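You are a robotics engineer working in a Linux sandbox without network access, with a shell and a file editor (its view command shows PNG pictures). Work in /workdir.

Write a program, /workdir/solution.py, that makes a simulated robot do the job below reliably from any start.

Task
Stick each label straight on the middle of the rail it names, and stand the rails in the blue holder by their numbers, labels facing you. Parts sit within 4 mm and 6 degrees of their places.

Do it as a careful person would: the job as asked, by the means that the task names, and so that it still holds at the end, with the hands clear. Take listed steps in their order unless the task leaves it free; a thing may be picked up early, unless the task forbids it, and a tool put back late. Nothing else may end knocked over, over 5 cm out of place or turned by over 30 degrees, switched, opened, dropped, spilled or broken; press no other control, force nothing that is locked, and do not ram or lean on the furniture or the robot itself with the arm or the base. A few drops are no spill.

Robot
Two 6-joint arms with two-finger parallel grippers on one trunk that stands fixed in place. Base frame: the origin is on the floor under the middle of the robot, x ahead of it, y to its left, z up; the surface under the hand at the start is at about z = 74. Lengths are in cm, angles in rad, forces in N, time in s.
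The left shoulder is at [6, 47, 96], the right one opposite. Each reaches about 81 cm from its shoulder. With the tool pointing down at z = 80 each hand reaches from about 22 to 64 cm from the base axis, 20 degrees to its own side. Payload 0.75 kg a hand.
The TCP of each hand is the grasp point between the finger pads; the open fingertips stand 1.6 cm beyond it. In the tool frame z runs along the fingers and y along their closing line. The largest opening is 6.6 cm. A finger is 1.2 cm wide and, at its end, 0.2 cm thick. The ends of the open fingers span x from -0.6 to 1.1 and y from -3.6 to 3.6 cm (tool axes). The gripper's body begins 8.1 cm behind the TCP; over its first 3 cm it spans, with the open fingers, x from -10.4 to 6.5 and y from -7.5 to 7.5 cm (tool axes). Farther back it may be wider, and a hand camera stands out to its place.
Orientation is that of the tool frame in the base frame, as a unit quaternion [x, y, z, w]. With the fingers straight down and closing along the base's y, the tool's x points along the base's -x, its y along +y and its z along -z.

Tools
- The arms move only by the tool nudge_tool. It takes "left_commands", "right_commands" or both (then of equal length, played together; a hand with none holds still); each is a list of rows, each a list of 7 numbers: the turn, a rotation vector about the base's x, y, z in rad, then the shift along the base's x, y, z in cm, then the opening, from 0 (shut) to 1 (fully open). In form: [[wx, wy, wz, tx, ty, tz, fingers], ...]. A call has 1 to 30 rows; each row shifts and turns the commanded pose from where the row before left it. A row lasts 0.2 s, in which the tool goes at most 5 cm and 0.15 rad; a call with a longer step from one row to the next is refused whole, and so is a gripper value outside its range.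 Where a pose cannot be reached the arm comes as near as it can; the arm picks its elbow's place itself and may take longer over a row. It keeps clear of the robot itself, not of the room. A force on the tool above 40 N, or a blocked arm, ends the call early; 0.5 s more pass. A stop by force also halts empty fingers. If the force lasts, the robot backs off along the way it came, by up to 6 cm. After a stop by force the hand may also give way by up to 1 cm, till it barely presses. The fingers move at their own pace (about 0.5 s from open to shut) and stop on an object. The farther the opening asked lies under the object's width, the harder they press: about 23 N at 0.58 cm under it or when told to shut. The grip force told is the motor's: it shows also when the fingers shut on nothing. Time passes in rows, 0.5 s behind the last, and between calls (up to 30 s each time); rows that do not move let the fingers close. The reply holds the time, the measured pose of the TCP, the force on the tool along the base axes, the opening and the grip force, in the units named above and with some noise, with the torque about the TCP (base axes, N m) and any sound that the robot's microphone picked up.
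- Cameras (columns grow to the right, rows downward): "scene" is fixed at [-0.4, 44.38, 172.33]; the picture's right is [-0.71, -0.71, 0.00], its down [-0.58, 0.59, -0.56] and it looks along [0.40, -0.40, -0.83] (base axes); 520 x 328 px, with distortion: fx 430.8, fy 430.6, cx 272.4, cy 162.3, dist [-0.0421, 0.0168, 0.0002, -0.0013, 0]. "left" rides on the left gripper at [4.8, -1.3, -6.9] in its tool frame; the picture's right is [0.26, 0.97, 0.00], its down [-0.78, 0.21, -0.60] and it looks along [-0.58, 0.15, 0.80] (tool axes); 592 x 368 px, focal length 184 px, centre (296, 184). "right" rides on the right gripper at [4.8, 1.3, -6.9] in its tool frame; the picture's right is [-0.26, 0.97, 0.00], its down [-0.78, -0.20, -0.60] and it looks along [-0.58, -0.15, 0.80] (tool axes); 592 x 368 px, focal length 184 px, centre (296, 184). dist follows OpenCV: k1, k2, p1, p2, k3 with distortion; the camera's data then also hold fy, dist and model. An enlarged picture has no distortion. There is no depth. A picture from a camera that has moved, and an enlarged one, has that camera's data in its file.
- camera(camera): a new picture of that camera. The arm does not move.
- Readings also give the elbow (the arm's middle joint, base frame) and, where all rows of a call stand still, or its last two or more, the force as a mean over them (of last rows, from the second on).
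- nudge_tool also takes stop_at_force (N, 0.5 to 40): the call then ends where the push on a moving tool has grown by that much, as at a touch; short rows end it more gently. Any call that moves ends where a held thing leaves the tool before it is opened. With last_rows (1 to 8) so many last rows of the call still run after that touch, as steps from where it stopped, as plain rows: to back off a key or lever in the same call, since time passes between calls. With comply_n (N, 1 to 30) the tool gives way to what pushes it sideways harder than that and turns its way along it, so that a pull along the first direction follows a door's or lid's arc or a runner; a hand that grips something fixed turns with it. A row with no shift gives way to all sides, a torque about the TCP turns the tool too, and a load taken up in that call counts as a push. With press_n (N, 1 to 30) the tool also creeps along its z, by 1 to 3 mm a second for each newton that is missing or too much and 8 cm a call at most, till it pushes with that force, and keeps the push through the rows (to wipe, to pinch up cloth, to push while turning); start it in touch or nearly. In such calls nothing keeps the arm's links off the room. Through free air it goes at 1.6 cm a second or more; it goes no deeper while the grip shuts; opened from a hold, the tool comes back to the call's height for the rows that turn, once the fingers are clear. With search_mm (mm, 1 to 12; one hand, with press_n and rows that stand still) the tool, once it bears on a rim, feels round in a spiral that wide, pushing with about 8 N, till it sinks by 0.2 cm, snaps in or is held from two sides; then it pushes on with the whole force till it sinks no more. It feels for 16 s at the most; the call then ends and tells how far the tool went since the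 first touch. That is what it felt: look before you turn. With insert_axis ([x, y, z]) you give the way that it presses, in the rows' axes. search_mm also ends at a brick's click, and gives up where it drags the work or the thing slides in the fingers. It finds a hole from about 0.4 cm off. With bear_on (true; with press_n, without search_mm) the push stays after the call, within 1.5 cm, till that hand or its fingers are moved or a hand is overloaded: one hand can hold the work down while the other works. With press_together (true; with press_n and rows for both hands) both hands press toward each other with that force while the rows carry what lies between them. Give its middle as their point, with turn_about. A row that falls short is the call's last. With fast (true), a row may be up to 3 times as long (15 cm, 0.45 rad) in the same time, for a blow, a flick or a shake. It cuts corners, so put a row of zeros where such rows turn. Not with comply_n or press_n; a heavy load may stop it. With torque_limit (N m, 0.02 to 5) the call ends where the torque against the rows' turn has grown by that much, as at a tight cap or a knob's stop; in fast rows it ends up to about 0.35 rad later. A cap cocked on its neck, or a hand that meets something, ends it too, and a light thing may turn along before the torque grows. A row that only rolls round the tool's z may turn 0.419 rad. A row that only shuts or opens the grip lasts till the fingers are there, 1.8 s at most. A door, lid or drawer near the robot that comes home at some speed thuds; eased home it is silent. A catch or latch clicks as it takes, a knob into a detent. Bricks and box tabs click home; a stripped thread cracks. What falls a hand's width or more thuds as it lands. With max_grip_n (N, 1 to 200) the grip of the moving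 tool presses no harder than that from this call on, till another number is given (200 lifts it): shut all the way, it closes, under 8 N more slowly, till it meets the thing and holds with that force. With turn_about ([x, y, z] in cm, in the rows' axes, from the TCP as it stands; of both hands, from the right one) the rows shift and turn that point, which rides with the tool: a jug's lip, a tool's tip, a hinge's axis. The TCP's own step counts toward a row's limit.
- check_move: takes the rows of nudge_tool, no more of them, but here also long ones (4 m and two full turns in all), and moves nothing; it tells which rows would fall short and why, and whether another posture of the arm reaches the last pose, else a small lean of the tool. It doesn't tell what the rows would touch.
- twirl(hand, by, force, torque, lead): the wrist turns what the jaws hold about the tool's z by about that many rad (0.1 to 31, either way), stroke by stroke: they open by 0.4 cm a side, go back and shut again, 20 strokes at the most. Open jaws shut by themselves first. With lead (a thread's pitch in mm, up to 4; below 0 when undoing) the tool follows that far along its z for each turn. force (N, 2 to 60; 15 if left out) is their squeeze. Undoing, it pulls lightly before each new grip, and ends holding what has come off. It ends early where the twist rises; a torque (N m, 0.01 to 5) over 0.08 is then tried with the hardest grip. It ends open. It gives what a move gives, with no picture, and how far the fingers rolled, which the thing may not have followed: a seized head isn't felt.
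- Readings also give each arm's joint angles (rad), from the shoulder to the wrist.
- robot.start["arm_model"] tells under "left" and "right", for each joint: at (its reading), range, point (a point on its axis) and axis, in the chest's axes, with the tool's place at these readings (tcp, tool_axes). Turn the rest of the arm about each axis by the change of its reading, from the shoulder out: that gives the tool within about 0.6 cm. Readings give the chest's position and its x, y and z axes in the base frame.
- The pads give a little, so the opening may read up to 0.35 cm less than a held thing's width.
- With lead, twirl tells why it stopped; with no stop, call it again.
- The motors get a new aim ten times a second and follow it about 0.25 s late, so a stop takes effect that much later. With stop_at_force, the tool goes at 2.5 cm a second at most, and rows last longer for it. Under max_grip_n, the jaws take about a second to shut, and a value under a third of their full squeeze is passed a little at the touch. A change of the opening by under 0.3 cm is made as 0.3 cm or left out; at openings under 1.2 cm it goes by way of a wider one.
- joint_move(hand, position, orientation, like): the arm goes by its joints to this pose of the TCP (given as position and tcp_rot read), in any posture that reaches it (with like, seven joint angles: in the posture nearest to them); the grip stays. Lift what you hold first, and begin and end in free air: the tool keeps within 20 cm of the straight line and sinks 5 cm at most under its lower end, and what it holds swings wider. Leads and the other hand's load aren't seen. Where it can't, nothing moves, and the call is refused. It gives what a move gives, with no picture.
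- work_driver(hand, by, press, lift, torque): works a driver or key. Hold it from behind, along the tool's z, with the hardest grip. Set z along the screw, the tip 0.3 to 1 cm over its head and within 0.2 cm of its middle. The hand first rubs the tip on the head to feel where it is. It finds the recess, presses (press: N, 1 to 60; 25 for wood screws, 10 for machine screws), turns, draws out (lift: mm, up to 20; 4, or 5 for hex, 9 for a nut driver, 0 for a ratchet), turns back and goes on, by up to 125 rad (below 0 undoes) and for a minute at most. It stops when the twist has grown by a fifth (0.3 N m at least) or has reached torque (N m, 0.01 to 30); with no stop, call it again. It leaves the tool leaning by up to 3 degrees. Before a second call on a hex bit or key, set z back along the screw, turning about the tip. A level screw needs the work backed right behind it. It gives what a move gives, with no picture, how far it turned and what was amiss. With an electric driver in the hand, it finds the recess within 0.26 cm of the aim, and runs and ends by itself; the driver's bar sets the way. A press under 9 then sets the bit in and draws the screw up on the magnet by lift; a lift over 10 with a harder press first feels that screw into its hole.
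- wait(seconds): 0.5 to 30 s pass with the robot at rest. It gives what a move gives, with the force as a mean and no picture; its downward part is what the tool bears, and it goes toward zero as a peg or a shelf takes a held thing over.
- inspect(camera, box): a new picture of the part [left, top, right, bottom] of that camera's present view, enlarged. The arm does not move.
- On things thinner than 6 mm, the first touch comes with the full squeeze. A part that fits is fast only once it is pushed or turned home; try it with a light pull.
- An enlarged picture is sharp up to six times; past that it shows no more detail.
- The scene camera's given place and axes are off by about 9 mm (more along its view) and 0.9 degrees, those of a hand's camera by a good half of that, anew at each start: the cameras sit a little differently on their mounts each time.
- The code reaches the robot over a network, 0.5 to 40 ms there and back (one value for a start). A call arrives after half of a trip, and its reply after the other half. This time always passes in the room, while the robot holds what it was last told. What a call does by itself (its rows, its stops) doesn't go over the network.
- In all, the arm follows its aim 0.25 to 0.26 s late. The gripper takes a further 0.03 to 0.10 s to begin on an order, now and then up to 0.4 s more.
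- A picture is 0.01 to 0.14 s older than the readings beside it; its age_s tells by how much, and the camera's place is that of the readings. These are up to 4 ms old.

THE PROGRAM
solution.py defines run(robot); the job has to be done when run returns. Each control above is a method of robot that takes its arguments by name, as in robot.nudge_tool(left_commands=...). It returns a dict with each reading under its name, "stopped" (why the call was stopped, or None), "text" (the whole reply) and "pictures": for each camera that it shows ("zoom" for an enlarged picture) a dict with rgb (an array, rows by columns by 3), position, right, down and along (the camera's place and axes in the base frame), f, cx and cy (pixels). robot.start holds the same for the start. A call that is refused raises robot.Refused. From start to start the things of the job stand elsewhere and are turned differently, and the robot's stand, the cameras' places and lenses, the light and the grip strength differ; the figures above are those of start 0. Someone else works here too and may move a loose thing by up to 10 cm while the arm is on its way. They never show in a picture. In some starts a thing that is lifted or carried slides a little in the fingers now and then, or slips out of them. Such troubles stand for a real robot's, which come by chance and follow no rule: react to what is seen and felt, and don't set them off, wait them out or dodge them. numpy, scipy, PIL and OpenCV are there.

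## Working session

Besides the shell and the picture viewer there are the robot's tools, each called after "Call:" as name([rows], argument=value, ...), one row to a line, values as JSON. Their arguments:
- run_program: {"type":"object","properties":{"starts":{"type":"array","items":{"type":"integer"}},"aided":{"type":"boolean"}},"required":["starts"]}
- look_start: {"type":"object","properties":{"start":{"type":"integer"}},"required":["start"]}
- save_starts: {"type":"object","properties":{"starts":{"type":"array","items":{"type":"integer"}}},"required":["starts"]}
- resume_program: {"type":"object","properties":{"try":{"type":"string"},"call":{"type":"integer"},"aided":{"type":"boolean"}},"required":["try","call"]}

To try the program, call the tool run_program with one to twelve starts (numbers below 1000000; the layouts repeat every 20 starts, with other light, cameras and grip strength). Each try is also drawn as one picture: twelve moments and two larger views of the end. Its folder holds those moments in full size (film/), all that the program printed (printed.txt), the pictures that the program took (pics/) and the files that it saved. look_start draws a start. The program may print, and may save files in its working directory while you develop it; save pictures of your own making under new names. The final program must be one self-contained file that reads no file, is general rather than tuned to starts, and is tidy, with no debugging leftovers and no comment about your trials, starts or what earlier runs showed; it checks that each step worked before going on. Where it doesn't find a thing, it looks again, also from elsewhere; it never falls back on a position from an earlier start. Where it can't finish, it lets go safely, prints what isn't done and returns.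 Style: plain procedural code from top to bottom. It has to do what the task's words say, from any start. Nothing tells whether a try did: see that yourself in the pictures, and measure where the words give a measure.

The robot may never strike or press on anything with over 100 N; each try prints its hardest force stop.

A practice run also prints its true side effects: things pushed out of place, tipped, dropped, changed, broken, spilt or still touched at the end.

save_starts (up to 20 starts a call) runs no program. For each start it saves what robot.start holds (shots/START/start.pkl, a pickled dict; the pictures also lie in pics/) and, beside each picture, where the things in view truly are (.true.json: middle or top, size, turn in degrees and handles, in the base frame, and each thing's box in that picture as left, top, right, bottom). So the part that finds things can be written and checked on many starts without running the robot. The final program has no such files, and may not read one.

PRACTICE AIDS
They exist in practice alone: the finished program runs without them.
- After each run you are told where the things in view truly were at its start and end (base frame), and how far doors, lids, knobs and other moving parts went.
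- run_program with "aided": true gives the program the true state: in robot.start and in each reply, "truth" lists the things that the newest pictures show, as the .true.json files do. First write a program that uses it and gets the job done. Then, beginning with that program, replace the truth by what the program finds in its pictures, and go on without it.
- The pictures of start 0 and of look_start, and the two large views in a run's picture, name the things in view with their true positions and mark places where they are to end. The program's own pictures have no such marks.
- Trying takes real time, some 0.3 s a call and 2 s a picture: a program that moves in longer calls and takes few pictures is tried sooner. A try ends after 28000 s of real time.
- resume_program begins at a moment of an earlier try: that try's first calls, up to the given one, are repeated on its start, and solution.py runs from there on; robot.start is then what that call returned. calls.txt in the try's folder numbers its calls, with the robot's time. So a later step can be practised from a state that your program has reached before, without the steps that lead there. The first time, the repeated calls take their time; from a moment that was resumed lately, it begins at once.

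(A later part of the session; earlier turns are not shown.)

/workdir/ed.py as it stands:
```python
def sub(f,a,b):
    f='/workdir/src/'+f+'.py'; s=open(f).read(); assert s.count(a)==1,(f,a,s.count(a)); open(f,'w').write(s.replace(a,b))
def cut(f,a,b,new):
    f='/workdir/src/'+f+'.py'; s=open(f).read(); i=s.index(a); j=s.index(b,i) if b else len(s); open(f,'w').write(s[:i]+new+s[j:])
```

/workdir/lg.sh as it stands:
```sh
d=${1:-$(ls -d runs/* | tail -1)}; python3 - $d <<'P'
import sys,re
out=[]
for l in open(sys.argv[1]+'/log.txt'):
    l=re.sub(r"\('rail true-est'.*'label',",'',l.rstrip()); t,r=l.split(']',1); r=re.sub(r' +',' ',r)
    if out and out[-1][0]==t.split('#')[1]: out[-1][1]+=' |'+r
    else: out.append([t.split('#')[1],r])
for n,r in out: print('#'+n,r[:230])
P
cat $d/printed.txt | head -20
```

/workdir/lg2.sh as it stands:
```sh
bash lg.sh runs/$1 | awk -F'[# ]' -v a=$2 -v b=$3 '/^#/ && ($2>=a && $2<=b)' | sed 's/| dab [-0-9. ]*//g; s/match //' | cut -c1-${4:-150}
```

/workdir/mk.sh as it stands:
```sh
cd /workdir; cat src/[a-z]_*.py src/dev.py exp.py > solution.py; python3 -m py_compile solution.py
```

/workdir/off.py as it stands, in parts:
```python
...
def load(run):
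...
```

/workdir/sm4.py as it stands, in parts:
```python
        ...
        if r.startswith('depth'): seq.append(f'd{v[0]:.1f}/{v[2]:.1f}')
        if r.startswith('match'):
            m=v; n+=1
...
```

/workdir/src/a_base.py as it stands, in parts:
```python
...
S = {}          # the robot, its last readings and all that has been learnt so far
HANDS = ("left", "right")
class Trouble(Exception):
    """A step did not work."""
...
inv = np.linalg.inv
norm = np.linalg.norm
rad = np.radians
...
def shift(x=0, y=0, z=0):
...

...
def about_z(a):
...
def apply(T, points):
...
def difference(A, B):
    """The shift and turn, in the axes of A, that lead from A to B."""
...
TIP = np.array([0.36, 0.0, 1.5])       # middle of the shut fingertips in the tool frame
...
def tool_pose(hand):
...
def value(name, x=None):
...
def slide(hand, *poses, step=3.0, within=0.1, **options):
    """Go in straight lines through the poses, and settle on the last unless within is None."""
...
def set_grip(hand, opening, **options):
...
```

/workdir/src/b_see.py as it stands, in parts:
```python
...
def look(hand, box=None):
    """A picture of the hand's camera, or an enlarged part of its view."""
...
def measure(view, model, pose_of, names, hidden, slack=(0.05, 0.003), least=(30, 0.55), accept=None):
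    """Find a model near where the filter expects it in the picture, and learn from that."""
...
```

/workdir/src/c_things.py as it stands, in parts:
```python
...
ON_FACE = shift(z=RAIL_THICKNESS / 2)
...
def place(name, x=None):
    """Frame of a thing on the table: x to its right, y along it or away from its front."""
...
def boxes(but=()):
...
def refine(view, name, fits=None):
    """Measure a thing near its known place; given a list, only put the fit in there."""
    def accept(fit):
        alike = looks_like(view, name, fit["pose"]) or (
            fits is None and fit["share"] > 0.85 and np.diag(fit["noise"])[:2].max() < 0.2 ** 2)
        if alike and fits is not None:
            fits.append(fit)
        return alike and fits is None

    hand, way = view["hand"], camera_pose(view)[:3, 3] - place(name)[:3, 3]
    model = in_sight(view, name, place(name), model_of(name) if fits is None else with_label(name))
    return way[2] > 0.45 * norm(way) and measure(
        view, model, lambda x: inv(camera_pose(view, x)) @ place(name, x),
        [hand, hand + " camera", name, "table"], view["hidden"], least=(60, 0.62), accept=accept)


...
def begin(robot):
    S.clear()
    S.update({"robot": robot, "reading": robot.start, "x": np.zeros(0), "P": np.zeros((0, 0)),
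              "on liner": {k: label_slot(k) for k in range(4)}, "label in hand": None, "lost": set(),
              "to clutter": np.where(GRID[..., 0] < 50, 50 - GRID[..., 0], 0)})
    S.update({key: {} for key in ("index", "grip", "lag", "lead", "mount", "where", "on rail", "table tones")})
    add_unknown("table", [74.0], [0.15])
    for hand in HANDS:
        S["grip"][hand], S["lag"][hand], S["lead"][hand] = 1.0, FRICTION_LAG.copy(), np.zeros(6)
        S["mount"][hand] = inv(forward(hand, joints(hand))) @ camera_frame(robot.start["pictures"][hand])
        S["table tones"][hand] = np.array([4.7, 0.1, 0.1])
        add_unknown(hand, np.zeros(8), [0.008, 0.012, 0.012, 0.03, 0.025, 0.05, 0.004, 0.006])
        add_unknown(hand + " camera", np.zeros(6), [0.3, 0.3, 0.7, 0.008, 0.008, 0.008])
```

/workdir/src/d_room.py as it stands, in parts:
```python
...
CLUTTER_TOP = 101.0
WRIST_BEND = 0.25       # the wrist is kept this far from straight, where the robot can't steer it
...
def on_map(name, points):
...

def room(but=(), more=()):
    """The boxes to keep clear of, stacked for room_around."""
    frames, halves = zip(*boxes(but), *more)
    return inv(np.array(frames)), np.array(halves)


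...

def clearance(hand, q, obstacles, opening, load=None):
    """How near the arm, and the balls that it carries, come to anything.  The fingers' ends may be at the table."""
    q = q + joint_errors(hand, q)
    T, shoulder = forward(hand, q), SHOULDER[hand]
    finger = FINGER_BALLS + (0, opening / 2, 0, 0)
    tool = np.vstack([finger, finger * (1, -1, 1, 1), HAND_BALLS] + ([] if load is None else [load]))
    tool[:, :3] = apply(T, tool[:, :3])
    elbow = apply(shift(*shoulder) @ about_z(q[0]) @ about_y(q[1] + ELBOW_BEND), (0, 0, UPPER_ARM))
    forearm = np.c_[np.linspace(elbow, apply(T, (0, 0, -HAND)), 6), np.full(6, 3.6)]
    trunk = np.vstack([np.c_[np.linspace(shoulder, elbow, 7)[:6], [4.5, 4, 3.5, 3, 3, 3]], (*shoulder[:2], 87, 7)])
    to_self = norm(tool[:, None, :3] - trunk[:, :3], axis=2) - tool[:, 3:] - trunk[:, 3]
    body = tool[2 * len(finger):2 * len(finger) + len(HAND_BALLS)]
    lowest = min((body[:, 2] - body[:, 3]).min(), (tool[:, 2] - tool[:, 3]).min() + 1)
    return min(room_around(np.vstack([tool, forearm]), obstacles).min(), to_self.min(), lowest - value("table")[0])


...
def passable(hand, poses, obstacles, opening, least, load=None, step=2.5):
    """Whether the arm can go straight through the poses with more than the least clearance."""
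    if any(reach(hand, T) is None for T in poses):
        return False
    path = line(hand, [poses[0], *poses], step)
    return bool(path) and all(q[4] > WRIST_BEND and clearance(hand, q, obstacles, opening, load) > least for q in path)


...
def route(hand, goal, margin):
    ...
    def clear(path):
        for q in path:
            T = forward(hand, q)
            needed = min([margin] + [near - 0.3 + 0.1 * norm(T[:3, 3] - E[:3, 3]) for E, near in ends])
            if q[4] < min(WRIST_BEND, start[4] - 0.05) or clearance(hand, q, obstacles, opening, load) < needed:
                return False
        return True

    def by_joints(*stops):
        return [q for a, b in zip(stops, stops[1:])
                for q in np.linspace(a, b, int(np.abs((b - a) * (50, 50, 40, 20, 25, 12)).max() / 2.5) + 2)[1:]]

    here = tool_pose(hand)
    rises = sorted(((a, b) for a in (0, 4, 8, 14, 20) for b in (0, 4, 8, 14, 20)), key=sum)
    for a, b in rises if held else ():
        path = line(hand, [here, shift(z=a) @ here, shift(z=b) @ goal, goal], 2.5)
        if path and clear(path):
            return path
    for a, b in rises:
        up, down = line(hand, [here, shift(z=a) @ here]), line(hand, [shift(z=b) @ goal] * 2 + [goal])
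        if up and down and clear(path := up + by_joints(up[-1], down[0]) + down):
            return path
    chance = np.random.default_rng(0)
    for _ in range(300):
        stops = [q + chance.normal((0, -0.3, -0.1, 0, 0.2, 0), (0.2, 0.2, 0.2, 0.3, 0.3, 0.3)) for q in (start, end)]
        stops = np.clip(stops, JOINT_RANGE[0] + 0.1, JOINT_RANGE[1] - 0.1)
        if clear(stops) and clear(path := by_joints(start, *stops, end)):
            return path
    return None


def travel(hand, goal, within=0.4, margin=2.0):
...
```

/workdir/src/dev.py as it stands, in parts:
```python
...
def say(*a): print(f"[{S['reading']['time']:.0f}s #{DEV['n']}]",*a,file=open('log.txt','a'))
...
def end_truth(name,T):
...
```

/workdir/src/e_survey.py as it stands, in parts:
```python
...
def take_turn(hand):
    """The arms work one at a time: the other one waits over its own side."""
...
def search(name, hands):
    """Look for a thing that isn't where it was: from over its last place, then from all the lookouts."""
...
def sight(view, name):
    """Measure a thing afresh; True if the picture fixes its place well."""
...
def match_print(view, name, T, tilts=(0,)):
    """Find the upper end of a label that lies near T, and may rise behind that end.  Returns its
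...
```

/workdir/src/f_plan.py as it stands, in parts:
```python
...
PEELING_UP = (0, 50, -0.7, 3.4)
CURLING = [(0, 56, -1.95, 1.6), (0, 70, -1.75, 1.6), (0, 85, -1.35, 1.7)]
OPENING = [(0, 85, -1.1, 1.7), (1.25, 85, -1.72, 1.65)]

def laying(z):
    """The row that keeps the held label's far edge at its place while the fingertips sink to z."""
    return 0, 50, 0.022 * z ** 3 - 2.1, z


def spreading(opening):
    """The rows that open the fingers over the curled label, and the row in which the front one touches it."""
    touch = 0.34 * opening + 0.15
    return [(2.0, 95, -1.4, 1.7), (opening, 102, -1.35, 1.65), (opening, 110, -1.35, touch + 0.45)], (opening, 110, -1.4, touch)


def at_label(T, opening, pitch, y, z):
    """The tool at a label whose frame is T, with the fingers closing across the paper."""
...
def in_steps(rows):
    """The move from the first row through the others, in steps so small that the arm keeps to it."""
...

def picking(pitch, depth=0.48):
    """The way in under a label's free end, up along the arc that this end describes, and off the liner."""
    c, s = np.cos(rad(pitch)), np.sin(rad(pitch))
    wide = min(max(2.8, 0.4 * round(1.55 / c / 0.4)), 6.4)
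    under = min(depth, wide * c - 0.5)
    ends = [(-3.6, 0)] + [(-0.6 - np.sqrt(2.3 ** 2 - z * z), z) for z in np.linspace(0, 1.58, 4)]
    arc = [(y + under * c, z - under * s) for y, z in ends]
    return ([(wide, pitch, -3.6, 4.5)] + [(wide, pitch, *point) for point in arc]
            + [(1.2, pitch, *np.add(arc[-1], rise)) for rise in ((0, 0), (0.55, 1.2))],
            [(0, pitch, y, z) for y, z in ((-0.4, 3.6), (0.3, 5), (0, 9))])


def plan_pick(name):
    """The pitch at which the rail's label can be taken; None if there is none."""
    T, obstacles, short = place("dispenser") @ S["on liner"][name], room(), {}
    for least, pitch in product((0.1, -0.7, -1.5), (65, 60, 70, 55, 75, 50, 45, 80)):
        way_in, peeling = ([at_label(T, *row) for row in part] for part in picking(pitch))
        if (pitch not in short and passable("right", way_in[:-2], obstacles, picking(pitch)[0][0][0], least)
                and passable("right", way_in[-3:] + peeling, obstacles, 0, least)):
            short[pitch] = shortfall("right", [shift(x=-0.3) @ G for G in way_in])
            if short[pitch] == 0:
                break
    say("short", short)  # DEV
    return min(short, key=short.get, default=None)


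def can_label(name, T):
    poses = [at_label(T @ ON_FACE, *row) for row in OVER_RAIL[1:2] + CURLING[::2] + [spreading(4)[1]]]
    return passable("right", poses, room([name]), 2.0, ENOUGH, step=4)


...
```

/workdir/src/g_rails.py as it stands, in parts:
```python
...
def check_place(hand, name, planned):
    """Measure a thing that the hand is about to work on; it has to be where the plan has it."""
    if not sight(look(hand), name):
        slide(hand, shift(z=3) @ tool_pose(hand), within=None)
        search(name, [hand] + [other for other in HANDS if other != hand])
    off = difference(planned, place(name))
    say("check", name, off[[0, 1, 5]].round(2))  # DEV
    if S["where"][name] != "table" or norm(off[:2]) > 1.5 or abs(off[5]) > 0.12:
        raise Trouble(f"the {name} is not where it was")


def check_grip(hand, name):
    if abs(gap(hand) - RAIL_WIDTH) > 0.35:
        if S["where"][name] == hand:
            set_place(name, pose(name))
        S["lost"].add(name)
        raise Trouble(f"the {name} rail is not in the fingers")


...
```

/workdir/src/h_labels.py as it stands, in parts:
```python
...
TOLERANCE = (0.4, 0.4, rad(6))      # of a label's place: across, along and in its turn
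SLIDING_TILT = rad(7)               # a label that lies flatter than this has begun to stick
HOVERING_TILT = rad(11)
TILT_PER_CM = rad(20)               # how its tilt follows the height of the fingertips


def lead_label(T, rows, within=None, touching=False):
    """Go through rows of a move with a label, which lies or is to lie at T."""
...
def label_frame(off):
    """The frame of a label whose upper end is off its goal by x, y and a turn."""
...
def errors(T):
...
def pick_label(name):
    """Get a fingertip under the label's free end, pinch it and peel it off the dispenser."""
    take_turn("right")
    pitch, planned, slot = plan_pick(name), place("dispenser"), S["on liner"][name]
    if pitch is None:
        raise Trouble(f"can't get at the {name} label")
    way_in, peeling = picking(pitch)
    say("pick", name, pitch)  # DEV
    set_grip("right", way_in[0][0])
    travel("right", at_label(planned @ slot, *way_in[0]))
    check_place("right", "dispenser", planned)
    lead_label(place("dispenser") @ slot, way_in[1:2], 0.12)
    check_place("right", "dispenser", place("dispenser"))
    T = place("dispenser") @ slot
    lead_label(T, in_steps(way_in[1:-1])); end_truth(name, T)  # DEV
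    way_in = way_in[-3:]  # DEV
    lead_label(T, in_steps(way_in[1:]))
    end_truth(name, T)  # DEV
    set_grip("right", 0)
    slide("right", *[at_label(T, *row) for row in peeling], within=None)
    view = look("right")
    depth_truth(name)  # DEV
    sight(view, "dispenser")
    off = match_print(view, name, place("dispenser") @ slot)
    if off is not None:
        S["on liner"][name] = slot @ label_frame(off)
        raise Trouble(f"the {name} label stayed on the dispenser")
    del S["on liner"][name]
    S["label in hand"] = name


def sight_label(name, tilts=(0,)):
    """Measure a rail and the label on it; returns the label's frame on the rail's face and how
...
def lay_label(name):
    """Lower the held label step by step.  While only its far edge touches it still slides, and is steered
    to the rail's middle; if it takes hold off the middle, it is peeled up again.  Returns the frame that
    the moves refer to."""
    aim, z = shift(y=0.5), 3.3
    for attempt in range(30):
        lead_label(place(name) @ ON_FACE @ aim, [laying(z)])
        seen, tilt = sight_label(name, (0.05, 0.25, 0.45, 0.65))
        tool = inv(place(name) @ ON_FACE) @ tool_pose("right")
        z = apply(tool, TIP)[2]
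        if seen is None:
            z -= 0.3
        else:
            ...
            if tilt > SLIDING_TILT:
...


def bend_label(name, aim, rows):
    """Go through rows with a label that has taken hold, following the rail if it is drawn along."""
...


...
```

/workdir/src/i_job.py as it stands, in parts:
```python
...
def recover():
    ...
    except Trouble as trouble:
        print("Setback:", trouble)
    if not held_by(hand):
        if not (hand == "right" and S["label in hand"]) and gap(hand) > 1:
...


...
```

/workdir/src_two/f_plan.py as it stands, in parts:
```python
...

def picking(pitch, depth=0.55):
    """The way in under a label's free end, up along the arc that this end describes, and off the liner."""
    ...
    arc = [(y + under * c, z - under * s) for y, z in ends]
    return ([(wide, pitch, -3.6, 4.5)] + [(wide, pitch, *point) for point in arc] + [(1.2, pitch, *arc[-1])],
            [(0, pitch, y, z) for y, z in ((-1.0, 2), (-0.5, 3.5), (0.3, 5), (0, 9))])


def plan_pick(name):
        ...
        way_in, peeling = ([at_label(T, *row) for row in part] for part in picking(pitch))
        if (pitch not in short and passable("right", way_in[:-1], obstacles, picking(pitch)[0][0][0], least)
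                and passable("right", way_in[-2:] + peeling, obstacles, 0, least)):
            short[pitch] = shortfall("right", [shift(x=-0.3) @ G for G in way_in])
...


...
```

View /workdir/v/m1.png

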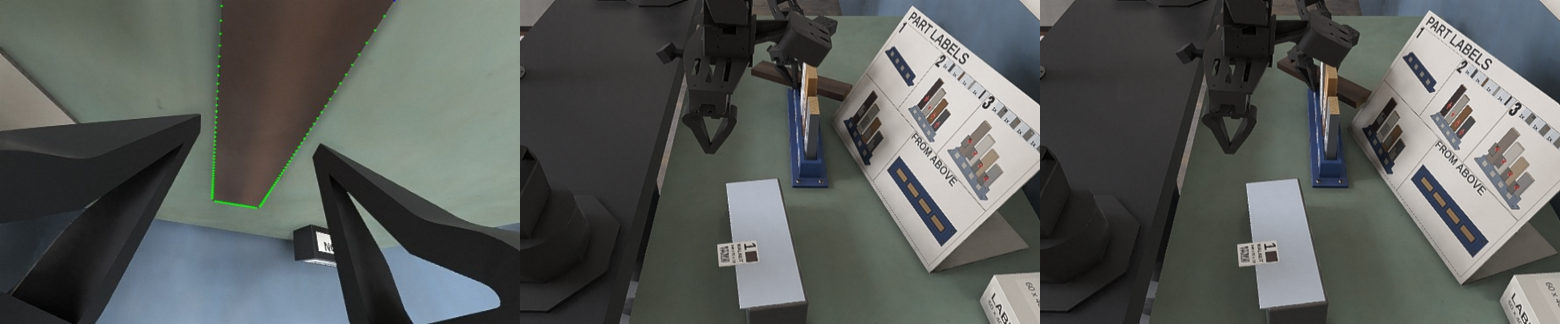

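```bash
cd /workdir && cat > /tmp/e.py <<'E'
from ed import *
cut('d_room','def room(but','def clearance','''def room(but=()):
    """The boxes to keep clear of, stacked for room_around."""
    frames, halves = zip(*boxes(but))
    return inv(np.array(frames)), np.array(halves)


def room_around(balls, obstacles):
    """How near the balls come to each of the boxes, and to the unknown things."""
    frames, halves = obstacles
    points = balls[:, :3]
    out = np.abs(points @ frames[:, :3, :3].transpose(0, 2, 1) + frames[:, None, :3, 3]) - halves[:, None]
    to_boxes = norm(np.maximum(out, 0), axis=2) + np.minimum(out.max(2), 0)
    to_clutter = np.maximum(on_map("to clutter", points), points[:, 2] - CLUTTER_TOP)
    return (np.vstack([to_boxes, to_clutter]) - balls[:, 3]).min(1)


''')
sub('d_room','''come to anything.  The fingers' ends may be at the table."""''','''come to each obstacle, to the arm itself and to the
    table, which the fingers' ends may touch."""''')
sub('d_room','return min(room_around(np.vstack([tool, forearm]), obstacles).min(), to_self.min(), lowest - value("table")[0])','return np.r_[room_around(np.vstack([tool, forearm]), obstacles), to_self.min(), lowest - value("table")[0]]')
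sub('d_room','''    return bool(path) and all(q[4] > WRIST_BEND and clearance(hand, q, obstacles, opening, load) > least for q in path)''','''    return bool(path) and all(q[4] > WRIST_BEND and clearance(hand, q, obstacles, opening, load).min() > least
                              for q in path)''')
sub('d_room','''            needed = min([margin] + [near - 0.3 + 0.1 * norm(T[:3, 3] - E[:3, 3]) for E, near in ends])
            if q[4] < min(WRIST_BEND, start[4] - 0.05) or clearance(hand, q, obstacles, opening, load) < needed:''','''            needed = np.minimum(*[near - 0.3 + 0.1 * norm(T[:3, 3] - E[:3, 3]) for E, near in ends]).clip(max=margin)
            if q[4] < min(WRIST_BEND, start[4] - 0.05) or (clearance(hand, q, obstacles, opening, load) < needed).any():''')
cut('f_plan','CURLING = ','\n\ndef laying','''LAID_HEIGHT = 1.3
CURLING = [(0, 68, -1.86, 1.4), (0, 85, -1.5, 1.6)]
OPENING = [(0, 85, -1.25, 1.6), (1.25, 85, -1.87, 1.55)]
''')
sub('f_plan','''    touch = 0.34 * opening + 0.15
    return [(2.0, 95, -1.4, 1.7), (opening, 102, -1.35, 1.65), (opening, 110, -1.35, touch + 0.45)], (opening, 110, -1.4, touch)
''','''    z = 0.34 * opening + 0.15
    y = 0.66 * z - 2.6
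    return [(2.0, 95, -1.7, 1.55), (opening, 102, -1.65, 1.5), (opening, 110, y + 0.15, z + 0.4)], (opening, 110, y, z)
''')
sub('f_plan','CURLING[::2] + [spreading(4)[1]]','[laying(LAID_HEIGHT), CURLING[-1], spreading(4)[1]]')
sub('f_plan','depth=0.48','depth=0.55')
cut('f_plan','    return ([(wide, pitch, -3.6, 4.5)]','\n\ndef plan_pick','''    return ([(wide, pitch, -3.6, 4.5)] + [(wide, pitch, *point) for point in arc] + [(1.2, pitch, *arc[-1])],
            [(0, pitch, y, z) for y, z in ((-0.85, 2.6), (-0.5, 3.5), (0.3, 5), (0, 9))])
''')
sub('f_plan','way_in[:-2], obstacles','way_in[:-1], obstacles')
sub('f_plan','way_in[-3:] + peeling','way_in[-2:] + peeling')
cut('h_labels','    lead_label(T, in_steps(way_in[1:-1])); end_truth','    set_grip("right", 0)','''    lead_label(T, in_steps(way_in[1:]))
    end_truth(name, T)  # DEV
    off = match_print(look("right"), name, T, (0, 0.2, 0.4))
    if off is not None and off[3] > LOOSE_TILT:         # off the liner, it lies too flat to be pinched
        lead_label(T, in_steps([way_in[-1], np.add(way_in[-1], (0, 0, 0.5, 1.1))]))
        end_truth(name, T)  # DEV
''')
sub('h_labels','HOVERING_TILT = rad(11)\n','HOVERING_TILT = rad(11)\nLOOSE_TILT = rad(9)\n')
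sub('h_labels','way_in, peeling = picking(pitch)','way_in, peeling = picking(pitch, S["missed"].get(name, 0))')
sub('h_labels','''        S["on liner"][name] = slot @ label_frame(off)
''','''        S["on liner"][name], S["missed"][name] = slot @ label_frame(off), S["missed"].get(name, 0) + 1
''')
sub('c_things','"on rail", "table tones")','"on rail", "missed", "table tones")')
sub('f_plan','def picking(pitch, depth=0.55):','def picking(pitch, missed=0):')
sub('f_plan','under = min(depth, wide * c - 0.5)','under = min(0.55 + 0.15 * min(missed, 2), wide * c - 0.5)')
cut('h_labels','    aim, z = shift(y=0.5), 3.3','def bend_label','''    aim, z, lower = shift(y=0.5), 3.5, 3.3
    for attempt in range(36):
        lead_label(place(name) @ ON_FACE @ aim, in_steps([laying(z), laying(lower)]))
        seen, tilt = sight_label(name, (0.05, 0.25, 0.45, 0.65))
        tool = inv(place(name) @ ON_FACE) @ tool_pose("right")
        z, laid = apply(tool, TIP)[2], lower == LAID_HEIGHT
        if seen is None:
            lower = z - 0.3
        else:
            x, y, yaw = errors(inv(seen) @ tool @ inv(at_label(np.eye(4), *laying(z))))
            worst = norm(errors(seen) / TOLERANCE)
            if not laid:
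                aim = shift(x, y) @ about_z(yaw)
            if tilt > SLIDING_TILT and not laid:
                ready = tilt < HOVERING_TILT + rad(2) and worst < 0.3 + attempt / 80
                lower = z - min((tilt - (rad(3) if ready else HOVERING_TILT)) / TILT_PER_CM, 0.5)
            elif worst < 0.55 + attempt / 100:
                lower = LAID_HEIGHT
            else:
                say("peel")  # DEV
                lead_label(place(name) @ ON_FACE @ seen @ aim, in_steps([laying(z), PEELING_UP]))
                z, lower, laid = 3.2, 3.0, False
        if laid:
            break
        lower = max(lower, LAID_HEIGHT)
    say("aim", errors(aim).round(2))  # DEV
    return aim, laying(z)


''')
sub('i_job','''            print("Setback:", trouble)
            say(''','''            if sum(setbacks.values()) > 8: return  # DEV
            say(''')
E
PYTHONPATH=. python3 /tmp/e.py; bash mk.sh; sed -i "s/if r.startswith('match'):/if r.startswith('match') and stage=='pick' and len(seq)==3: seq.append(f't{v[3]:.0f}'+('?' if v[4]<.75 else ''))\n        if r.startswith('match'):/" sm4.py; python3 - <<'E'
import pickle
for r,ks in (('70',(44,45,46,47)),('76',(148,149,150,151))):
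    V=pickle.load(open(f'runs/044_start{r}/views.pkl','rb'))
    for k in ks: print(r,k,V[f'{k:03d}']['hand'],V[f'{k:03d}']['q'])
E
bash lg2.sh 044_start70 43 49 100;  bash lg2.sh 044_start76 147 153 100
```

```text
70 44 right [ 0.677  0.351  2.346  1.567  0.49  -2.267]
70 45 right [0.997 0.351 1.319 0.021 1.59  0.017]
70 46 right [ 0.681  0.251  2.347  1.395  0.494 -2.073]
70 47 right [ 0.675  0.351  2.349  1.578  0.492 -2.286]
76 148 right [ 0.641  0.426  2.08   0.798  0.586 -1.881]
76 149 right [ 1.025  0.517  1.063  0.014  1.641 -0.054]
76 150 right [ 0.639  0.347  2.072  0.723  0.649 -1.791]
76 151 right [ 0.641  0.424  2.082  0.792  0.583 -1.873]
#43  check grey [ 0.15 0.05 -0. ]
#45  check grey [-0.08 -0.09 -0. ] | SETBACK the fingers met something at the grey rail | reading No
#46  check grey [0.05 0.08 0. ]
#48  check grey [-0.06 -0.09 -0. ] | shut [ 28.04 -17. 76.07] [0.0, 0.5, 3.9] gap 5.42 32.8
#49  slip [-0.01 -0.1 0.03 -0.06 -0. -0. ] | end [-19.53 -3.56 15.83] [1.8, 8.8, -4.9]
#147  check walnut [-0.01 -0.01 0. ]
#149  check walnut [ 0.07 -0.05 0. ] | SETBACK the fingers met something at the walnut rail | readin
#150  check walnut [-0.07 0.07 -0. ]
#152  check walnut [ 0.07 -0.07 0.01] | shut [ 32.31 -17.53 76.15] [-1.1, -1.0, 7.4] gap 5.43 32.9
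#153  slip [-0.01 -0.1 -0. -0.04 0. -0. ] | end [-0.85 -4.06 22.47] [-0.8, 11.8, -2.8]
```

```bash
cd /workdir && grep -E "^04[34]" runs/044_start70/notes.txt; grep -E "^14[78]" runs/044_start76/notes.txt; python3 - <<'E'
import cv2,numpy as np
ims=[cv2.imread('runs/'+f) for f in ('044_start70/044.jpg','044_start76/148.jpg')]
cv2.imwrite('v/m1.png',np.hstack(ims))
E
```

```text
043 grey ok 138 0.99
147 walnut ok 172 0.92
```

View /workdir/v/m1.png

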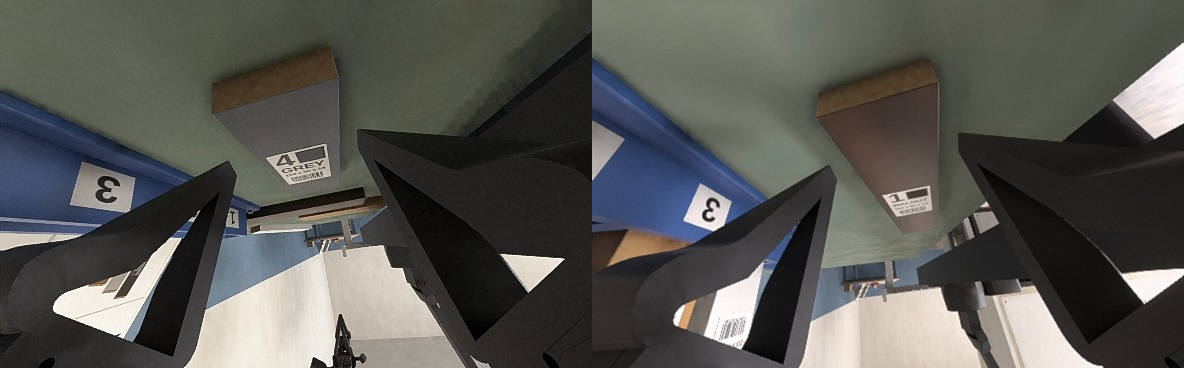

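```bash
cd /workdir && cat > /tmp/e.py <<'E'
from ed import *
sub('c_things','return way[2] > 0.45 * norm(way) and measure(','return (way[2] > 0.45 * norm(way) or norm(way) < 25) and measure(')
cut('g_rails','    if not sight(look(hand), name):','\n\ndef check_grip','''    here = tool_pose(hand)
    seen = sight(look(hand), name)
    if not seen:
        slide(hand, shift(z=3) @ here, within=None)
        search(name, [hand] + [other for other in HANDS if other != hand])
    off = difference(planned, place(name))
    say("check", name, off[[0, 1, 5]].round(2), seen)  # DEV
    if S["where"][name] != "table" or norm(off[:2]) > 1.5 or norm(off[3:]) > 0.12:
        raise Trouble(f"the {name} is not where it was")
    if not seen:
        take_turn(hand)
        travel(hand, here, 0.15)
''')
E
PYTHONPATH=. python3 /tmp/e.py; bash mk.sh; for d in runs/0[345]*; do [ -f $d/log.txt ] && awk -v d=${d:5} '/shut/{t=$1} /carry/{ph="carry"} /LABEL|TRUE/{ph="stand"} /held thing left/{f=1;u=$1;row=$7} f&&/truth/{printf "%s %s %s-%s row%s %s %s|",d,ph,substr(t,2),substr(u,2),row,$6,$8; f=0}' $d/log.txt; done | tr '|' '\n' | paste - - -
```

```text
036_start42 stand 349s-351s row10 74.9], 0]	041_start61 carry 353s-356s row5 74.9], 0]	041_start61 carry 607s-617s row4 74.9], 0]
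043_start71 stand 312s-315s row10 74.9], 0]	043_start71 stand 952s-956s row13 74.9], 0]	044_start72 carry 834s-838s row14 75.3], 2]
044_start76 carry 486s-492s row19 74.9], 0]	052_start81 carry 646s-649s row3 74.9], 0]	052_start81 carry 677s-678s row3 74.9], 0]
```

Call:
run_program(starts=[98,99,111], aided=true)

```text
start 98: the program ran to its end; ended at 957 s after 835 calls; force stops 0; side effects: none; picture: runs/053_start98/film.png
truly, at the start (base frame, cm): walnut rail middle [36.2, -4.8, 74.9], turned 113.0 degrees; walnut rail label middle [43.7, -56.1, 81.6], turned -97.0 degrees; white rail middle [47.0, 19.1, 74.9], turned -73.0 degrees; white rail label middle [45.2, -44.2, 81.6], turned -97.0 degrees; oak rail middle [37.7, 7.7, 74.9], turned -89.0 degrees; oak rail label middle [43.0, -62.0, 81.6], turned -97.0 degrees; grey rail middle [31.3, -24.4, 74.9], turned 103.0 degrees; grey rail label middle [44.5, -50.1, 81.6], turned -97.0 degrees; labelling leaflet middle [71.3, -15.7, 87.3], turned -99.0 degrees; part label dispenser middle [48.2, -53.6, 77.7], turned -97.0 degrees
truly, at the end (base frame, cm): walnut rail middle [36.2, -4.8, 74.9], turned 113.0 degrees; walnut rail label middle [43.7, -56.1, 81.6], turned -97.0 degrees; white rail middle [47.0, -12.3, 85.3], turned -90.0 degrees; white rail label middle [46.1, -12.3, 86.3], turned -90.0 degrees; oak rail middle [46.9, -19.5, 83.8], turned -90.0 degrees; oak rail label middle [46.0, -19.4, 83.7], turned -90.0 degrees; grey rail middle [47.0, -26.6, 82.3], turned -90.0 degrees; grey rail label middle [46.0, -26.6, 82.6], turned -90.0 degrees; part label dispenser middle [48.1, -53.6, 77.7], turned -97.0 degrees
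Not done: the label is not true on the middle of the white rail.
Not done: the walnut rail has no label.
Not done: the walnut rail is not in the holder.

start 99: the program ran to its end; ended at 954 s after 887 calls; force stops 0; side effects: none; picture: runs/053_start99/film.png
truly, at the start (base frame, cm): walnut rail middle [42.5, -0.7, 74.9], turned -94.0 degrees; walnut rail label middle [37.7, -57.9, 81.6], turned -65.0 degrees; white rail middle [45.5, 21.4, 74.9], turned 103.0 degrees; white rail label middle [32.6, -47.0, 81.6], turned -65.0 degrees; oak rail middle [38.1, 10.3, 74.9], turned -79.0 degrees; oak rail label middle [40.2, -63.3, 81.6], turned -65.0 degrees; grey rail middle [34.2, -15.6, 74.9], turned -130.0 degrees; grey rail label middle [35.1, -52.5, 81.6], turned -65.0 degrees; part label dispenser middle [40.2, -53.4, 77.7], turned -65.0 degrees; labelling leaflet middle [75.5, -26.2, 87.3], turned -82.0 degrees
truly, at the end (base frame, cm): walnut rail middle [51.9, -12.3, 86.8], turned -90.0 degrees; walnut rail label middle [51.0, -12.4, 86.7], turned -90.0 degrees; white rail middle [51.9, -19.5, 85.3], turned 90.0 degrees; white rail label middle [51.0, -19.5, 85.4], turned -90.0 degrees; oak rail middle [51.9, -26.6, 83.8], turned -90.0 degrees; oak rail label middle [51.0, -26.6, 83.8], turned -90.0 degrees; grey rail middle [52.0, -33.7, 82.3], turned -90.0 degrees; grey rail label middle [51.1, -33.7, 82.3], turned -90.0 degrees; part label dispenser middle [40.2, -53.4, 77.7], turned -65.0 degrees

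start 111: the program ran to its end; ended at 965 s after 904 calls; force stops 0; side effects: none; picture: runs/053_start111/film.png
truly, at the start (base frame, cm): walnut rail middle [32.3, -9.0, 74.9], turned -81.0 degrees; walnut rail label middle [31.0, -59.2, 81.6], turned -56.0 degrees; white rail middle [43.7, 18.5, 74.9], turned -44.0 degrees; white rail label middle [24.4, -49.3, 81.6], turned -56.0 degrees; oak rail middle [34.2, 1.4, 74.9], turned -100.0 degrees; oak rail label middle [34.4, -64.2, 81.6], turned -56.0 degrees; grey rail middle [27.2, -31.7, 74.9], turned -27.0 degrees; grey rail label middle [27.7, -54.3, 81.6], turned -56.0 degrees; part label dispenser middle [32.8, -54.4, 77.7], turned -56.0 degrees; labelling leaflet middle [69.2, -27.3, 87.3], turned -87.0 degrees
truly, at the end (base frame, cm): walnut rail middle [42.1, -17.3, 86.8], turned -90.0 degrees; walnut rail label middle [41.1, -17.3, 86.7], turned -90.0 degrees; white rail middle [42.0, -24.4, 85.3], turned 90.0 degrees; white rail label middle [41.1, -24.3, 85.1], turned -90.0 degrees; oak rail middle [41.9, -31.7, 83.8], turned -89.0 degrees; oak rail label middle [41.0, -31.9, 83.7], turned -89.0 degrees; grey rail middle [42.0, -38.7, 82.3], turned -90.0 degrees; grey rail label middle [41.0, -38.8, 82.2], turned -90.0 degrees; part label dispenser middle [32.7, -54.5, 77.7], turned -56.0 degrees
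```

```bash
cd /workdir && python3 sm4.py 053
```

```text
053_start111 0
 #26 gre65 0/0.4 t0 d0.5/0.0 n6 a0.1 |5 -5 -8 -9 -10 -10 F7 -10 -10 -10 => 0.13 -0.1 0.01
 #65 oak65 0/0.1 t0 d0.3/-0.1 n6 a0.1 |-1 -10 -12 -15 -13 -13 F12 -12 -13 -13 => 0.2 -0.13 0.0
   #99 SETBACK no way to handle the white rail where it lies
   #99 SETBACK no way to handle the white rail where it lies
   #99 SETBACK no way to handle the white rail where it lies
 #104 wal65 0/0.3 t0 d0.4/-0.0 n6 a0.1 |-8 -7 -12 -16 -13 -11 F7 -11 -13 -14 => 0.03 -0.14 0.0
 #139 whi80 26/0.8 t0 d0.8/0.1 n6 a0.2 |-5 -13 -18 -20 -20 -22 F8 -12 -20 -20 => -0.15 -0.2 -0.01
053_start98 3
 #21 gre70 0/0.0 t0 d0.2/-0.0 n7 a0.4 |16 29 19 29 34 32 F8 33 30 29 => 0.0 0.29 -0.03
 #84 oak65 16/0.1 t14 26/0.1 d-0.1/0.4 n8 a0.0 |4 -5 -6 -8 -8 -9 F8 -8 -11 -8 => -0.09 -0.08 -0.01
   #117 SETBACK the white is not where it was
 #127 whi65 24/0.3 t0 d0.8/0.1 n7 a0.5 |-12 -13 -9 -15 125 111 F7 102 99 103 => -0.05 1.03 -0.0
   #157 SETBACK no way to handle the walnut rail where it lies
   #157 SETBACK no way to handle the walnut rail where it lies
   #157 SETBACK no way to handle the walnut rail where it lies
   #157 SETBACK no way to handle the walnut rail where it lies
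   #157 SETBACK no way to handle the walnut rail where it lies
   #157 SETBACK no way to handle the walnut rail where it lies
   #157 SETBACK no way to handle the walnut rail where it lies
   #157 SETBACK no way to handle the walnut rail where it lies
053_start99 0
 #26 gre65 0/0.3 t0 d0.6/-0.3 n6 a0.0 |10 8 5 6 3 2 F6 3 1 3 => -0.01 0.03 0.0
 #60 oak65 0/0.3 t0 d0.7/-0.4 n7 a-0.0 |7 7 2 1 -0 2 F8 4 2 2 => -0.05 0.02 -0.0
 #100 whi65 17/0.6 t16 29/0.6 d0.7/-0.4 n6 a0.2 |12 7 3 13 11 12 F8 15 11 12 => -0.02 0.12 0.01
 #135 wal65 21/0.7 t1 d1.0/-0.3 n6 a0.3 |9 -2 -5 -9 -8 -6 F5 0 -8 -8 => 0.06 -0.08 0.0
```

```bash
cd /workdir && bash lg2.sh 053_start98 30 39 100; bash lg2.sh 053_start98 136 146 100; bash lg2.sh 053_start98 44 80 100 | grep -o "^#[0-9]*\|end \[[^]]*\]" | paste -s -d' '; python3 - <<'E'
import pickle,cv2,numpy as np
ims=[]
for r,ks in (('98',(33,34,35,37)),('98',(141,142,143,144))):
  V=pickle.load(open(f'runs/053_start{r}/views.pkl','rb'))
  for k in ks:
    im=cv2.resize(V[f'{k:03d}']['rgb'][85:185,225:355,::-1],None,fx=3,fy=3,interpolation=cv2.INTER_CUBIC); cv2.putText(im,str(k),(3,14),0,.5,(0,255,255)); ims.append(im)
cv2.imwrite('v/m1.png',np.vstack([np.hstack(ims[:4]),np.hstack(ims[4:])]))
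E
```

```text
#30  grey [-0.11 0.31] [ 0.8 18. ] 0.89 | tip [ 0.14 -1.04 2.1 ] [-0.09, 0.94, 2.4])
#31  grey [0.01 0.75] [0. 8.6] 0.93 | tip [ 0.22 -0.76 1.66] [0.06, 0.7, 2.1])
#32  grey [0.1 0.16] [0. 5.8] 0.95 | tip [ 0.27 -1.48 1.63] [0.02, 0.51, 2.1])
#33  grey [0.08 0.16] [-0.4 4. ] 0.94 | tip [ 0.23 -1.66 1.29] [0.12, 0.49, 1.9]) | aim [0.16 0.38 0
#34  grey [0.06 0.29] [-1.2 1.7] 0.96 | tip [ 0.24 -1.15 1.36] [0.07, 0.7, 1.9])
#35  grey [0.06 0.19] [-1.2 0. ] 0.91 | tip [ 0.2 -0.9 1.68] [-0.03, 1.04, 2.1])
#36  grey [0.05 0.29] [-1.9 2.6] 0.88 | tip [ 0.2 -1.39 1.68] [0.03, 0.82, 2.1])
#37  grey [0.04 0.34] [-0.2 0. ] 0.92 | tip [ 0.15 -1.26 1.66] [0.05, 0.92, 2.0])
#38  grey [0.07 0.32] [-1.2 0. ] 0.92 | tip [ 0.16 -1.29 1.63] [0.07, 1.02, 2.0]) | off [ 33.44 -24.
#39  grey [0.04 0.33] [-0.3 0.5] 0.91 | tip [-0.03 -4.53 2.34] [0.05, 0.19, 0.9])
#136  white [0.02 0.06] [ 0.3 14.6] 0.93 | tip [ 0.19 -1.23 2.05] [0.02, 0.32, 2.4])
#137  white [-0.06 -0.04] [0.1 9. ] 0.94 | tip [ 0.08 -1.47 1.79] [-0.08, 0.29, 2.2])
#138  white [-0.04 -0.12] [0.3 4.9] 0.94 | tip [ 0.14 -1.64 1.53] [-0.05, 0.19, 2.1])
#139  white [-0.02 -0.12] [0.1 3.3] 0.95 | tip [ 0.14 -1.72 1.19] [-0.03, 0.1, 2.0]) | aim [0.12 0.5
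#140  white [-0.05 -0.13] [0.4 0.5] 0.96 | tip [ 0.15 -1.39 1.39] [0.01, 0.32, 2.1])
#141  white [-0.18 -0.09] [-0.3 0.1] 0.94 | tip [ 0.03 -1.02 1.63] [-0.12, 0.8, 2.3])
#142  white [-0.18 -0.15] [-0.5 0.5] 0.95 | tip [-0.01 -0.87 1.79] [-0.13, 1.21, 2.4])
#143  white [-0.15 1.25] [ 1.7 10.4] 0.94 | tip [ 0.13 -1.27 1.6 ] [-0.11, 1.53, 2.3])
#144  white [0.01 1.11] [-0.3 12.4] 0.94 | tip [ 0.26 -1.24 1.83] [-0.02, 1.55, 2.4]) | off [ 35.45 
#145  white [-0.04 1.02] [-0. 0.] 0.94 | tip [ 0.19 -4.08 2.55] [-0.05, 0.92, 0.9])
#146  white [-0.04 0.99] [-0.4 0. ] 0.95 | tip [ 0.12 -4.23 5. ] [-0.05, 0.92, 0.9]) 
#44 end [-4.49 -2.96 8.43] #45 end [ 0.05 2.11 -0.22] #46 end [ 0.12 1.18 -0.03] #47 end [ 0.02 0.78 -0.14] #48 end [-0.03 -0.27 -0. ] #49 end [-0.05 1.3 -0.04] #50 end [-0.03 0.67 0.07] #51 end [-0.08 -0.32 0.05] #52 end [0.01 1.28 0.46] #53 end [-0.1 0.67 0.39] #54 end [-0.09 -0.31 0.38] #55 end [ 0. 1.23 -0.42] #56 end [-0.11 0.77 -0.48] #57 end [ 0.11 -0.23 -0.55] #58 end [0.26 1.19 0.06] #59 end [ 0.46 0.72 -0.02] #60 end [ 0.49 -0.29 -0.02] #61 end [-0.5 1.27 -0.01] #62 end [-0.43 0.78 0.01] #63 end [-0.42 -0.25 -0.17] #64 end [0.49 1.12 0.35] #65 end [0.43 0.6 0.38] #66 end [ 0.61 -0.28 0.32] #67 end [-0.66 1.1 -0.32] #68 end [-0.47 0.71 -0.36] #69 end [-0.38 -0.25 -0.57] #70 end [ 0.47 1.26 -0.34] #71 end [ 0.41 0.72 -0.46] #72 end [ 0.54 -0.25 -0.47] #73 end [-0.56 1.27 0.72] #74 end [-0.58 0.69 0.42] #75 end [-0.58 -0.94 0.55] #76 end [-0.69 -2.34 0.53] #77 end [-0.74 -3.42 0.36] #78 #79
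```

View /workdir/v/m1.png

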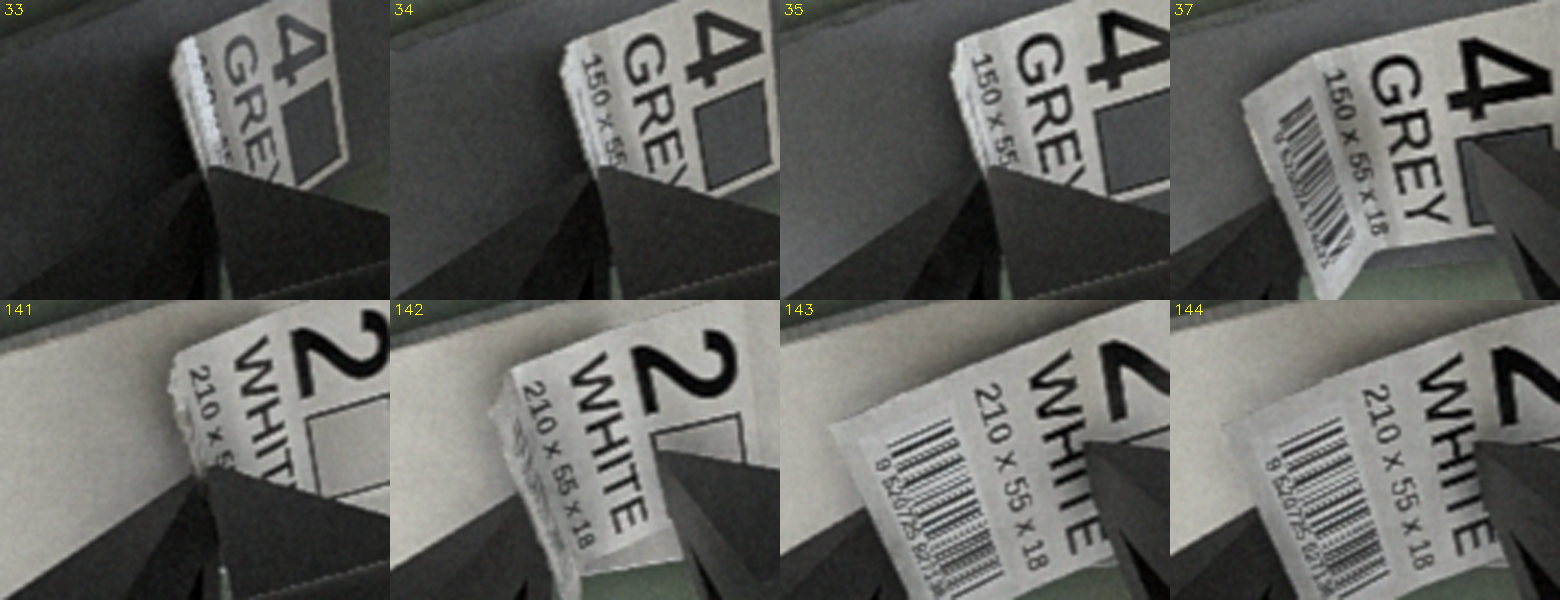

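```bash
cd /workdir && grep -E "holder" runs/053_start98/notes.txt | head -16 | paste -s -d'|'; grep -E "^04[5-8]" runs/053_start98/notes.txt | paste -s -d'|'; bash lg2.sh 053_start98 43 48; bash lg2.sh 053_start98 73 80;  python3 - <<'E'
import cv2,numpy as np
ims=[cv2.resize(cv2.imread(f'runs/053_start98/{k:03d}.jpg'),(530,330)) for k in (47,48,75)]
cv2.imwrite('v/m1.png',np.hstack(ims))
E
```

```text
006 holder NO 445 0.89|008 holder ok 486 0.97|009 holder NO 31 0.54|011 holder NO 6 0.50|013 holder ok 429 0.86|015 holder NO 465 0.87|015 holder NO 362 0.75|017 holder NO 287 0.77|017 holder NO 287 0.77|018 holder NO 0 0.00|044 holder NO 12 0.36|045 holder NO 2 0.11|046 holder NO 13 0.35|047 holder NO 12 0.32|048 holder NO 12 0.31|049 holder NO 7 0.24
045 slip ok 88 1.00|045 holder NO 2 0.11|046 slip ok 87 0.99|046 holder NO 13 0.35|047 slip ok 88 1.00|047 holder NO 12 0.32|048 slip ok 87 0.99|048 holder NO 12 0.31
#43  check grey [-0.01 0.03 0. ] True | shut [ 28.64 -25.77 76.16] [-1.9, -3.0, 2.9] gap 5.42 32.7
#44  slip [-0. 0.04 -0.04 -0.03 0. 0.01] | end [-4.49 -2.96 8.43] [-0.8, 1.8, -0.9]
#45  slip [-0. 0.04 -0.05 -0.03 0. 0.01] | end [ 0.05 2.11 -0.22] [-2.9, -2.0, 1.1]
#46  slip [-0. 0.03 -0.06 -0.03 0. 0.01] | end [ 0.12 1.18 -0.03] [-1.2, -2.2, 2.4]
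#47  slip [-0. 0.03 -0.06 -0.04 0. 0.01] | end [ 0.02 0.78 -0.14] [-1.4, -1.1, 2.6]
#48  slip [-0. 0.05 -0.05 -0.05 0. 0.01] | end [-0.03 -0.27 -0. ] [-3.4, -2.5, 6.9]
#73  slip [ 0. 0.17 -0.14 -0.24 -0. 0. ] | end [-0.56 1.27 0.72] [-0.3, -0.5, -6.9]
#74  slip [ 0. 0.17 -0.15 -0.24 0. 0. ] | end [-0.58 0.69 0.42] [0.0, 0.9, -5.4]
#75  slip [-0.01 0.18 -0.13 -0.24 0. 0.01] | end [-0.58 -0.94 0.55] [-0.9, -1.7, 2.0]
#76  slip [ 0. 0.18 -0.13 -0.24 0. 0. ] | end [-0.69 -2.34 0.53] [-1.5, -1.3, 2.9]
#77  slip [-0. 0.18 -0.09 -0.24 0. 0. ] | end [-0.74 -3.42 0.36] [-7.3, -3.0, 14.4]
#78  standing [-0.63 -0.26 -0.75 -0.06 -0.01 0.01] 86 0.84 | carry oak right [ 36. -21.]
#79  check oak [-0.79 -0.03 0.01] True
```

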